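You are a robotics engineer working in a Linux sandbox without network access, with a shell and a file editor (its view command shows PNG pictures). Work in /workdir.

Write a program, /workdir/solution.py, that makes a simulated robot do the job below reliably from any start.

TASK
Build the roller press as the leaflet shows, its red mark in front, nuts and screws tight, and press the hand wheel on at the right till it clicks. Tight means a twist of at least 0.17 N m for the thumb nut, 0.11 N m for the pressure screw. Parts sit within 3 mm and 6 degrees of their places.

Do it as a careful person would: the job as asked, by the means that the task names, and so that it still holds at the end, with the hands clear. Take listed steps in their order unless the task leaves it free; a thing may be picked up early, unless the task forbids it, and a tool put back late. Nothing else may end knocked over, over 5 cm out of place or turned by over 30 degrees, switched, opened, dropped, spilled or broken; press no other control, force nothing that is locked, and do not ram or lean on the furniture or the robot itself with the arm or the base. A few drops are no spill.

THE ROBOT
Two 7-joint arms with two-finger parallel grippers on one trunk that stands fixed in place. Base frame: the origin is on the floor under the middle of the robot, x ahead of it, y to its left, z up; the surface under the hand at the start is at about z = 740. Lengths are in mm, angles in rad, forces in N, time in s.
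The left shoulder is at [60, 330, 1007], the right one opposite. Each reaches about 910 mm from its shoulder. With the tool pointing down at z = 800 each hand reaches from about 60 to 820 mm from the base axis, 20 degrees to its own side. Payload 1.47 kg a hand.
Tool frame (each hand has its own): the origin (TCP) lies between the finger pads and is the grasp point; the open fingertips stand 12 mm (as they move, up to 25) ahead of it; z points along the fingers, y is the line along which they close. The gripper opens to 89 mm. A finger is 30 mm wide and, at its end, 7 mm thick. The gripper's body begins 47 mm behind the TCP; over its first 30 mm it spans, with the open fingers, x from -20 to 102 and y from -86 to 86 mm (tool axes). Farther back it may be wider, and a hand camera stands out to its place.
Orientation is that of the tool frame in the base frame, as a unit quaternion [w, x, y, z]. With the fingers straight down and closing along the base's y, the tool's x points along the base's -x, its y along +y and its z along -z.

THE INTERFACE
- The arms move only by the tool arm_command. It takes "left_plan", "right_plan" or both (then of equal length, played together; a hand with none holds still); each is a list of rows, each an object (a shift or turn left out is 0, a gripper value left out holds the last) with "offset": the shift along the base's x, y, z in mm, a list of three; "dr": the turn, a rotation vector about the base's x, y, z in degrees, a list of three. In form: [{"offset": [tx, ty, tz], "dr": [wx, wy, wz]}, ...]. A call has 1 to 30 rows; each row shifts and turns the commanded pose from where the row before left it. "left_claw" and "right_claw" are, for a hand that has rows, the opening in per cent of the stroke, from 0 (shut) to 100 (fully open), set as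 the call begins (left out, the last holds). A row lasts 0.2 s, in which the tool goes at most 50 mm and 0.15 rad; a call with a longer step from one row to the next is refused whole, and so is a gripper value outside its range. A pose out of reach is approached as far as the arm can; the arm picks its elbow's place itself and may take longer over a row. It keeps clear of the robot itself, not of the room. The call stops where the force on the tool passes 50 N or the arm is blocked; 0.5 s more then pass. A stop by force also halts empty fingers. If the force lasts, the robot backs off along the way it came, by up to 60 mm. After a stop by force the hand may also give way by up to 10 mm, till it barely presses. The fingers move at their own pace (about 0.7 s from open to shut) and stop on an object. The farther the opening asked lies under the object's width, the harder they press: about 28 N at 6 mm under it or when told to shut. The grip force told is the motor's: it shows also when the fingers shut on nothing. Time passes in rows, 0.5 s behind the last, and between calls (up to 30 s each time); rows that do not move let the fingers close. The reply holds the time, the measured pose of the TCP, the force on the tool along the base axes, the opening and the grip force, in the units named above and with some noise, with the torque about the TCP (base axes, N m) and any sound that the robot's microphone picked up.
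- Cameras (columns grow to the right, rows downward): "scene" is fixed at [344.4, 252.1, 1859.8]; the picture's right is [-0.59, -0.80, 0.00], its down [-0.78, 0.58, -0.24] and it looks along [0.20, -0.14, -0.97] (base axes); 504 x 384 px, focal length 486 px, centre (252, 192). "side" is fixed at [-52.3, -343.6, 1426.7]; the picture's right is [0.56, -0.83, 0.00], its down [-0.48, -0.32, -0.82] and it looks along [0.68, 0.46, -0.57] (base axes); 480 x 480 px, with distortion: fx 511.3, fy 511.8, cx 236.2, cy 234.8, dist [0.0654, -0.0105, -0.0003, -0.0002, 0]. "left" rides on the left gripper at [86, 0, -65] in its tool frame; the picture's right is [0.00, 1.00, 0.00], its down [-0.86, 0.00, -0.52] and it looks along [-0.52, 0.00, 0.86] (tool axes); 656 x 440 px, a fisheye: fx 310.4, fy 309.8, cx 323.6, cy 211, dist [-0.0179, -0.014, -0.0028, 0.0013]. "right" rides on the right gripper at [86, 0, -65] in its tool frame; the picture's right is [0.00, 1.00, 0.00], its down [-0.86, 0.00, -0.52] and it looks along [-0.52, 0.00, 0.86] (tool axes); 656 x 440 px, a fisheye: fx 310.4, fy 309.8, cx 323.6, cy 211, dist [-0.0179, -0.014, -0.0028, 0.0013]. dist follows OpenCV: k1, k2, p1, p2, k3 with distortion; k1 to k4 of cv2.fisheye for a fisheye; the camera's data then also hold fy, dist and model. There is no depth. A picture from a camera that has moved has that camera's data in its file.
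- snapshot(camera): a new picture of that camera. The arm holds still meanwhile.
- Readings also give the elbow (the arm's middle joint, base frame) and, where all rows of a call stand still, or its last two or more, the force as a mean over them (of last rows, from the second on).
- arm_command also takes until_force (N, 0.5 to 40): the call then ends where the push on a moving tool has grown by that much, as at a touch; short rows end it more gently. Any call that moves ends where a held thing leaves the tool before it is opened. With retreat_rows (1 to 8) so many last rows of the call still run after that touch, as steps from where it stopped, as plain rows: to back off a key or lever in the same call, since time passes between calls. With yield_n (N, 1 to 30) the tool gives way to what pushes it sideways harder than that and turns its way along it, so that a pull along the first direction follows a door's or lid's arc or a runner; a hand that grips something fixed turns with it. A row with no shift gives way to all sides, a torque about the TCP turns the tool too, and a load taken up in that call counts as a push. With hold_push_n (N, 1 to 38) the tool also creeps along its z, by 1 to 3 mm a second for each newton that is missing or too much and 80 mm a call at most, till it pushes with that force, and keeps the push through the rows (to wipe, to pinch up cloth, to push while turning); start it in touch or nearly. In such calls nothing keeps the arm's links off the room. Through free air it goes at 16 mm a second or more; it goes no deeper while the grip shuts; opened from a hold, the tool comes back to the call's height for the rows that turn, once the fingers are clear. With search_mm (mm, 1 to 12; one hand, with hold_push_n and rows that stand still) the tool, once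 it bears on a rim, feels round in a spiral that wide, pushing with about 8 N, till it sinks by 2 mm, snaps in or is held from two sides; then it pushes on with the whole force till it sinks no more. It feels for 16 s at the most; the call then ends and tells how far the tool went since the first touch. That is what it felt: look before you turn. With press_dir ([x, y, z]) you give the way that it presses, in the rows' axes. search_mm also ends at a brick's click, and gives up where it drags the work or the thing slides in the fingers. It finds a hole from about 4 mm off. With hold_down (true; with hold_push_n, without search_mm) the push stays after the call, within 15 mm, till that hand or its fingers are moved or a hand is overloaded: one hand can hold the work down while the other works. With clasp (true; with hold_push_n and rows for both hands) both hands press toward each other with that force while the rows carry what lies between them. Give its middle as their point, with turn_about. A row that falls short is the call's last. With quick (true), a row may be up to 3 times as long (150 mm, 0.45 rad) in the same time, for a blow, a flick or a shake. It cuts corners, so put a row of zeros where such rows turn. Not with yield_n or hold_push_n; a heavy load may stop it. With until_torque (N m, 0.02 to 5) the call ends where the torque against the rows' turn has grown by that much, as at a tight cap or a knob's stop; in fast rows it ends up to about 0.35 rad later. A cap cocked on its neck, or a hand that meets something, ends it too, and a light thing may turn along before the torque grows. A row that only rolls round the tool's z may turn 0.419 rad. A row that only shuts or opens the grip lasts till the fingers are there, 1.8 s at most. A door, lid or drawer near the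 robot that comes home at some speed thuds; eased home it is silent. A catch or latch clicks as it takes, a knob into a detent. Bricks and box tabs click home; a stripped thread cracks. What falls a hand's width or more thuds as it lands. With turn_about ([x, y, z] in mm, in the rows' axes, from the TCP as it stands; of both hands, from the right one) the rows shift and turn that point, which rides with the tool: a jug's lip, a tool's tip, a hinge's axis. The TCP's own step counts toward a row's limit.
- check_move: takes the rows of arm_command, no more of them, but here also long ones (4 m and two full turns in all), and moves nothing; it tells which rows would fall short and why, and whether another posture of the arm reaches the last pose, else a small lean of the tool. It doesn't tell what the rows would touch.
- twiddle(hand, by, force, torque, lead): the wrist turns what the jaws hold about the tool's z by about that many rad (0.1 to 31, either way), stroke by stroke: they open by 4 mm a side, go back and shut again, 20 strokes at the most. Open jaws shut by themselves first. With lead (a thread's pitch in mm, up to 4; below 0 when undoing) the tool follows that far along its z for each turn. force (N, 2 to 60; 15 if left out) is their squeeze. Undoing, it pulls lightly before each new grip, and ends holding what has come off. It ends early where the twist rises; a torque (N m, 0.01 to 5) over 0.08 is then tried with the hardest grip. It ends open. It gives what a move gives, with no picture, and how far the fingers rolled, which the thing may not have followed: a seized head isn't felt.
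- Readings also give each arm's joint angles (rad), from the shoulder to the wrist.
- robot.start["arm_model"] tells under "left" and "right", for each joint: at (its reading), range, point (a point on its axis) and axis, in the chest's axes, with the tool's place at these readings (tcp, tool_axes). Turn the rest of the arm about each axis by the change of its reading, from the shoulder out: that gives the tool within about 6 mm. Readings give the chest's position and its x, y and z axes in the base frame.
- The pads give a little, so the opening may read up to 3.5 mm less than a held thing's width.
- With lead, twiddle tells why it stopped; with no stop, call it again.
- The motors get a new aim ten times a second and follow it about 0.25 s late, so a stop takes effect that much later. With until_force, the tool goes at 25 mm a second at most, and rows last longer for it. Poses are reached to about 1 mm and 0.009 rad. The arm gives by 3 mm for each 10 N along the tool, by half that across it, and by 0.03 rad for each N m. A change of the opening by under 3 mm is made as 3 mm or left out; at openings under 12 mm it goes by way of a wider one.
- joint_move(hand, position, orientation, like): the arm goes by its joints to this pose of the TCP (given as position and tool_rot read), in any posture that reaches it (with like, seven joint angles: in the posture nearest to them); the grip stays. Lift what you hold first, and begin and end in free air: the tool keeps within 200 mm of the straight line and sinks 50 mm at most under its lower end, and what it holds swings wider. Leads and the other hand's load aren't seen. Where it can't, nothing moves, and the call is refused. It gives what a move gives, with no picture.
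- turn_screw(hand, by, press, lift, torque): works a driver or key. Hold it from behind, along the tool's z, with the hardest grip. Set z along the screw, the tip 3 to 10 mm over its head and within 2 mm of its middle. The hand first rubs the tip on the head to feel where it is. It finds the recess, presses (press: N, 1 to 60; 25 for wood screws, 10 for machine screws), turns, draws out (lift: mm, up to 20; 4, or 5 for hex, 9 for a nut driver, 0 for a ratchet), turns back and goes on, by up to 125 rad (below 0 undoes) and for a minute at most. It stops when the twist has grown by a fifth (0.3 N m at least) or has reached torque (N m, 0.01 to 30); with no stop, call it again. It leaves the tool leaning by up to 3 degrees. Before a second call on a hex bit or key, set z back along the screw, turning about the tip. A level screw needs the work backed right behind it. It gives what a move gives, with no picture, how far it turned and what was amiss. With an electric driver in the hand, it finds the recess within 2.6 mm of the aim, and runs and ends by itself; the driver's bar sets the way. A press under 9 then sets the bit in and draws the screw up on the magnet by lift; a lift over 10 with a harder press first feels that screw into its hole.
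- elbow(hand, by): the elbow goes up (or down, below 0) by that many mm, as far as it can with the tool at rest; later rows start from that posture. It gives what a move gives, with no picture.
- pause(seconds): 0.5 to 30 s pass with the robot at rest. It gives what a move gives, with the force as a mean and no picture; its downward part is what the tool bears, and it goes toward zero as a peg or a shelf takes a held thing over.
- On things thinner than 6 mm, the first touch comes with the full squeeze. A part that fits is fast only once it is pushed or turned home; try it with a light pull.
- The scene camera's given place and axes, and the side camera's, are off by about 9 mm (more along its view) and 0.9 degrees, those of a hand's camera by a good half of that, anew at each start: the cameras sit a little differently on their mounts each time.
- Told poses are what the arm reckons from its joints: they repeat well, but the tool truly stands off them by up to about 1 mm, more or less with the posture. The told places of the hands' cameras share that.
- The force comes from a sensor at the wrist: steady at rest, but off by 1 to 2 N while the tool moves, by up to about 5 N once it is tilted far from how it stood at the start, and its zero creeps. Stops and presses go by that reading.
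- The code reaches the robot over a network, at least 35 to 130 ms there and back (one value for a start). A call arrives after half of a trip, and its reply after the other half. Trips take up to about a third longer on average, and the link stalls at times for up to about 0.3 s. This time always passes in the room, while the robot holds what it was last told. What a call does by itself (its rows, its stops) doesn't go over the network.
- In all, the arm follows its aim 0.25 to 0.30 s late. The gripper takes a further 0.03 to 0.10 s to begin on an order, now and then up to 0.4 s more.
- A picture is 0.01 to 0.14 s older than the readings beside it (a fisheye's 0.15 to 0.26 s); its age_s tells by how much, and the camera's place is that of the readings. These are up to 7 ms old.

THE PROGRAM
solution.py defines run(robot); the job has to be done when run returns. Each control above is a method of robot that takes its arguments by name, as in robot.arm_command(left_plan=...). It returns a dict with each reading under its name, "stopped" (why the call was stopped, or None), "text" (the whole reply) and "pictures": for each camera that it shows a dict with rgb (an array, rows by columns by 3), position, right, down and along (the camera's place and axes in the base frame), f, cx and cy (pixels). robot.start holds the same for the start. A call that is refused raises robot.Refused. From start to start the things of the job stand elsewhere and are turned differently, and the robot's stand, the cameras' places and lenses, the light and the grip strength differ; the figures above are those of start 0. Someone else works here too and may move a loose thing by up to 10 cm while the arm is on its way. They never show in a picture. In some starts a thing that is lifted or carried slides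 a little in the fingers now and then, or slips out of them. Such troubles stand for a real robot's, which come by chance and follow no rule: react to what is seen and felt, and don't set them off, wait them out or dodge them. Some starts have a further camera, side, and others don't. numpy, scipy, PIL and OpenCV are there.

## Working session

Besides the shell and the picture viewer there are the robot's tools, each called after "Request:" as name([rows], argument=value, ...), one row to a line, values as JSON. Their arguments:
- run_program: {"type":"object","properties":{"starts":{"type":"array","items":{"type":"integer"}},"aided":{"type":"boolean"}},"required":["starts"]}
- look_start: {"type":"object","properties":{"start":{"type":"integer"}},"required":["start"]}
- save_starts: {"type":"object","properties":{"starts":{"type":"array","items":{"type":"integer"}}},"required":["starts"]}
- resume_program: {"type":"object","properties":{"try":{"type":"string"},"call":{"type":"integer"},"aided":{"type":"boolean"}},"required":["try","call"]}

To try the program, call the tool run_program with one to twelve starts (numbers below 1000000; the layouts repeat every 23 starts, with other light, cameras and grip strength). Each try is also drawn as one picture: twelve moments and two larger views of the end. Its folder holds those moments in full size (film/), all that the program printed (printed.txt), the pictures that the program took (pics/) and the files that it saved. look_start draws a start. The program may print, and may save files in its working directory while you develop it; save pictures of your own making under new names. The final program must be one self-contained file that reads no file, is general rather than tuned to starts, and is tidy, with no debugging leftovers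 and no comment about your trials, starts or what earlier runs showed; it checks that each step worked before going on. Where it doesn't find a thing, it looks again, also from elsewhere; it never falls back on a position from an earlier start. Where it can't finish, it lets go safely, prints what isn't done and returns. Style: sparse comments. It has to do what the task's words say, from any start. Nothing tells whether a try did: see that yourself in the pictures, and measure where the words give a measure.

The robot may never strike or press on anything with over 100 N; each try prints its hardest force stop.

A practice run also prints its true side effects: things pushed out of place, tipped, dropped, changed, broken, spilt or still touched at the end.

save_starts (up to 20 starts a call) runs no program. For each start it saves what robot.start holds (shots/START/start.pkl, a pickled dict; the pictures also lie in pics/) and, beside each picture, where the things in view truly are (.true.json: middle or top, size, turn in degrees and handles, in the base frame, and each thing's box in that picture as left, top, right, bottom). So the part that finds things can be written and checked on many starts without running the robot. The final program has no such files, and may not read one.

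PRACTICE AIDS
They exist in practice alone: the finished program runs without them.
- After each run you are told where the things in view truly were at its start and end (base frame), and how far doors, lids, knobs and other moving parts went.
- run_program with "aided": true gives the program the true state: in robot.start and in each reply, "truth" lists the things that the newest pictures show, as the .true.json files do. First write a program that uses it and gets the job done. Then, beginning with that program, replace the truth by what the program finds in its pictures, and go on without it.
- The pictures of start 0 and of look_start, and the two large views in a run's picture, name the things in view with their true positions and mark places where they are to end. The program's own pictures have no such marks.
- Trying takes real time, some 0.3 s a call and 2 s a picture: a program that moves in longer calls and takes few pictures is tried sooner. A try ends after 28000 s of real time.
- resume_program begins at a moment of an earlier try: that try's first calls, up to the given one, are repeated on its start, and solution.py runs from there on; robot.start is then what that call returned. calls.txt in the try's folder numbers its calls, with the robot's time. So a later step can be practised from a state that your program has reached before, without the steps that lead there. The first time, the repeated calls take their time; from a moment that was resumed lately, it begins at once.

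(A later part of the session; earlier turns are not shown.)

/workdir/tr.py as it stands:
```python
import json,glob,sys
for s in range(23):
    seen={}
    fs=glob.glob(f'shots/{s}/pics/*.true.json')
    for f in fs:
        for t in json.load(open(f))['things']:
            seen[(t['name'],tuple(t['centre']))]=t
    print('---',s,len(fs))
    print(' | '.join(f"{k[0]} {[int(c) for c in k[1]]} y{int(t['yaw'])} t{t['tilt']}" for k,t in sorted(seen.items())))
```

View /workdir/a.png

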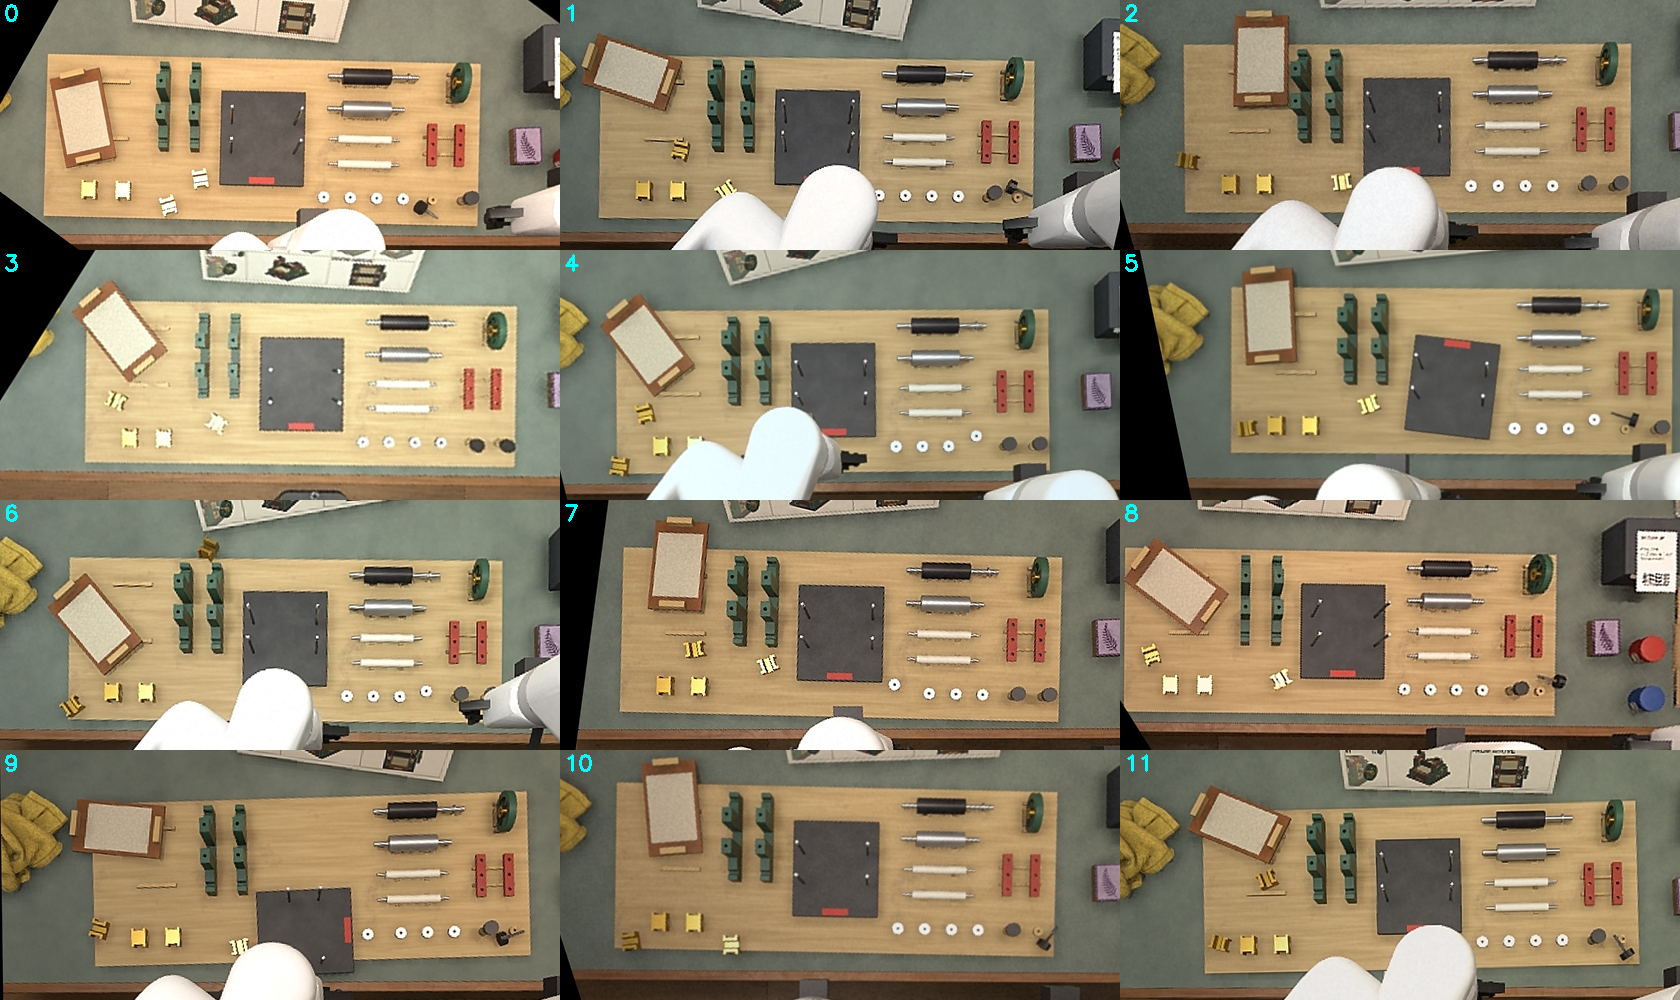

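View /workdir/b.png

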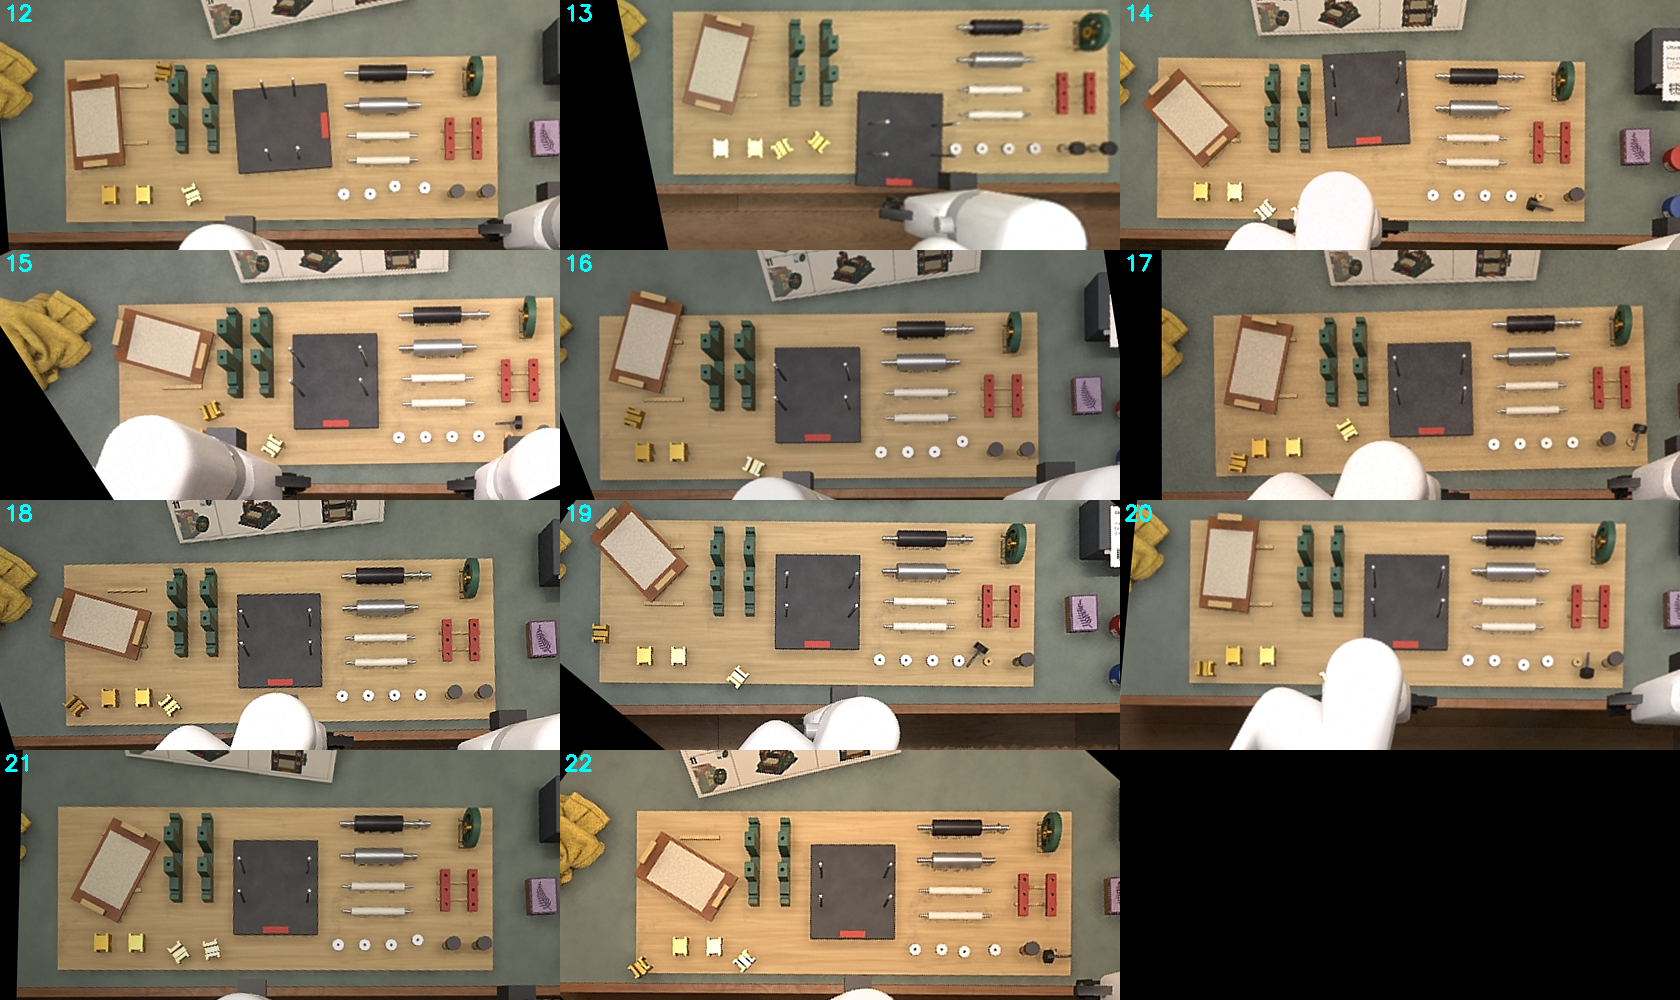

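```bash
cd /workdir/dev; export OMP_NUM_THREADS=1; python tr.py 018 | cut -c1-260 | head -70; for r in 024 025 026 027 028; do echo == $r; cat ../runs/${r}*/printed.txt | cut -c1-220 | head -14; done
```

```text
274 l twidd by=31 lead=1 torque=0.2 | 633.9 193.8 890.9 w32.9 F 1 -0 0 fingers rolled: 19.722 strokes: 7
276 l twidd by=1 lead=1 torque=0.2 | 634.4 193.7 890.9 w32.9 F 0 -0 -0 fingers rolled: 0.995 strokes: 1
277 l 4  | 634.5 193.6 918.7 w32.9 F 1 0 0
     find_press base 0.66/2269 -0.44 -0.21 -0.04 0.12 0.10 -0.11
== screw @ 278
279 l 30  | 416.1 459.7 1010.4 w32.9 F 1 0 -0
280 l 5  | 400.9 478.5 1017.0 w32.9 F 1 -0 -0
281 r 19 claw=46.2 | 490.2 -275.3 843.1 w40.2 F -0 -0 1
     take pressure screw 0.71/134 -0.49 1.54 -0.05 -0.00 -0.01 -0.60
283 r 1  | 489.6 -274.7 829.4 w40.2 F 0 -0 1
284 r 6 until_f=8 | 489.9 -274.0 804.3 w40.2 F -0 -0 1
285 r 1 claw=21.4 | 489.8 -274.1 804.1 w27.6 F -0 -0 1
286 r 4  | 490.7 -274.2 828.7 w27.6 F -0 -0 0
287 r 30  | 556.8 -74.7 948.6 w27.6 F -0 -0 0
288 r 20  | 604.6 66.0 933.5 w27.6 F -0 -0 0
     find_held pressure screw 0.49/106 -0.34 0.28 -0.10 0.10 0.19 -0.00
     find_press base 0.65/1761 -1.28 0.92 -0.33 -0.22 -0.10 -0.11
290 r 2  | 603.2 67.2 922.5 w27.6 F 0 -0 1
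291 r 1  | 604.0 67.4 923.9 w27.6 F -0 -0 0
292 r 1  | 603.7 68.6 923.8 w27.6 F -0 -0 0
293 r 1  | 603.9 67.7 922.4 w27.6 F -0 -0 0
== over @ 293
294 r 15 until_f=4 | 604.0 67.4 909.3 w27.6 F -0 -0 0
     find_held pressure screw 0.63/89 -0.10 0.17 -0.03 0.43 0.05 -0.00
== on @ 295
296 r 1 claw=42.8 | 604.0 67.5 909.4 w38.1 F 0 -0 1
297 r 4  | 603.7 67.3 939.7 w38.1 F -0 -0 1
     script pressure screw 0.14/145 -1.22 1.66 1.45 1.45 0.33 0.10
== end @ 298
== 024
32 0.0 0.16 0.15 0.20 0.14 0.21 0.16 0.17 0.14 0.14 0.21 0.13 0.11 0.15 -0.07 0.13 0.02 [0.7 0.5 0.6] 22.0 [-122.0] [-125.0]
25.6 0.0 0.12 0.14 0.10 0.14 0.12 0.06 0.11 0.12 0.13 0.16 0.17 0.18 0.21 0.25 0.25 0.27 [0.4 3.  0.4] 21.7 [-125.0] [-136.0]
18 -0.01 0.06 0.15 0.11 0.15 0.20 0.14 0.08 0.20 0.21 0.09 [-2.   2.8  1.6] 21.7 [-136.0] [-138.0]
8 0.0 -0.08 0.06 0.13 0.09 0.14 0.14 0.18 0.16 0.27 0.34 [0.4 2.3 0.2] 21.3 [-138.0] [-140.0]
real 259 calls 396
== 025
25.6 [633.99 193.79 887.51] [-122.0] 0.18/2.0 0.16/2.0 0.12/1.7 0.14/1.7 0.18/1.7 0.15/2.0 0.20/2.0 0.21/2.0 0.18/2.0 [-124.0]
 0.16/2.0 0.19/2.0 0.15/1.7 0.08/1.7 0.15/1.7 0.20/1.7 0.25/1.7 0.26/1.7 0.31/1.7 [-135.0]
 0.49/1.7 0.52/2.0 0.45/2.0 0.48/2.0 0.48/2.0 0.34/2.0 0.20/1.7 0.26/1.7 0.22/1.7 [-137.0]
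 0.19/2.0 0.22/2.0 0.22/2.0 0.20/2.0 0.18/2.0 0.17/1.7 0.20/1.7 0.25/2.0 0.25/2.0 [-137.0]
 [-0.1  2.9  1. ] [-137.0]
28.5 [634.69 192.69 891.11] [-137.0] 0.15/2.0 0.16/2.0 0.16/2.0 0.17/2.0 0.15/2.0 0.17/2.0 0.15/2.0 0.18/2.0 0.07/2.0 [-137.0]
 0.16/2.0 0.18/1.7 0.16/2.0 0.22/2.0 0.22/2.0 0.17/2.0 0.20/2.0 0.18/2.0 0.17/2.0 [-138.0]
 0.18/1.7 0.20/2.0 0.20/2.0 0.20/2.0 0.19/2.0 0.18/2.0 0.14/2.0 0.14/2.0 [ 0.8 -0.2  0. ] [-139.0]
real 244 calls 396
== 026
-0.13[-120] -0.11[-117] -0.11[-114] -0.04[-111] -0.04[-108] -0.04[-105] -0.04[-102] -0.03[-99] -0.03[-96] -0.02[-93] -0.01[-90] -0.03[-87] -0.02[-84] -0.02[-81] [-1.   2.9  1.1] [-0.02  0.08 -0.02]
0.02[-84] 0.02[-87] 0.01[-90] 0.02[-93] 0.02[-96] 0.04[-99] 0.04[-102] 0.05[-105] 0.06[-107] 0.07[-110] 0.08[-113] 0.10[-116] 0.13[-116] 0.16[-117] 0.12[-118] 0.16[-119] 0.18[-120] 0.19[-122] 0.18[-123] 0.16[-123] 0.17[-
real 201 calls 399
== 027
axial 33.2:2.6 33.2:5.7 33.2:7.2 33.2:8.9 33.2:10.5 33.2:12.0 33.2:14.7 33.1:16.5
0 22.0 [-1.6 -0.1  6.9] [0.03 0.25 0.02] 0.22 0.27 0.32 0.27 0.27 0.28 0.35 0.19 0.17 [-5.1  0.4  9.2] [-132]
3 22.0 [-0.8  1.   0.4] [ 0.08 -0.16  0.04] 0.20 0.15 0.17 0.18 0.19 0.21 0.16 0.17 0.14 [-2.2 -0.1  0.5] [-133]
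6 22.8 [-3.1 -0.6  2. ] [ 0.05 -0.2   0.03] 0.20 0.20 0.18 0.23 0.20 0.21 0.22 0.16 0.18 [-2.8 -0.3  2.6] [-134]
fast [-0.1   0.23  0.13] [-134]
real 236 calls 386
== 028
21 0.15 0.15 0.20 0.14 [0.3 3.2 0.9] [-125]
21 0.20 0.16 0.19 0.13 [0.1 3.4 0.7] [-127]
15 0.22 0.20 0.20 0.12 [0.  2.9 0.2] [-129]
15 0.25 0.20 0.18 0.13 [0.4 2.7 0.5] [-131]
9 0.16 0.22 0.18 0.37 [1.1 2.4 0.4] [-131]
9 0.16 0.17 0.22 0.32 [0.4 2.8 0.1] [-132]
9 0.17 0.14 0.21 0.34 [ 1.9 -0.2  0. ] [-133]
undo -0.17[-133] -0.14[-132] -0.18[-132] -0.19[-132] -0.14[-132] -0.12[-131] -0.13[-131] -0.19[-131]
real 214 calls 407
```

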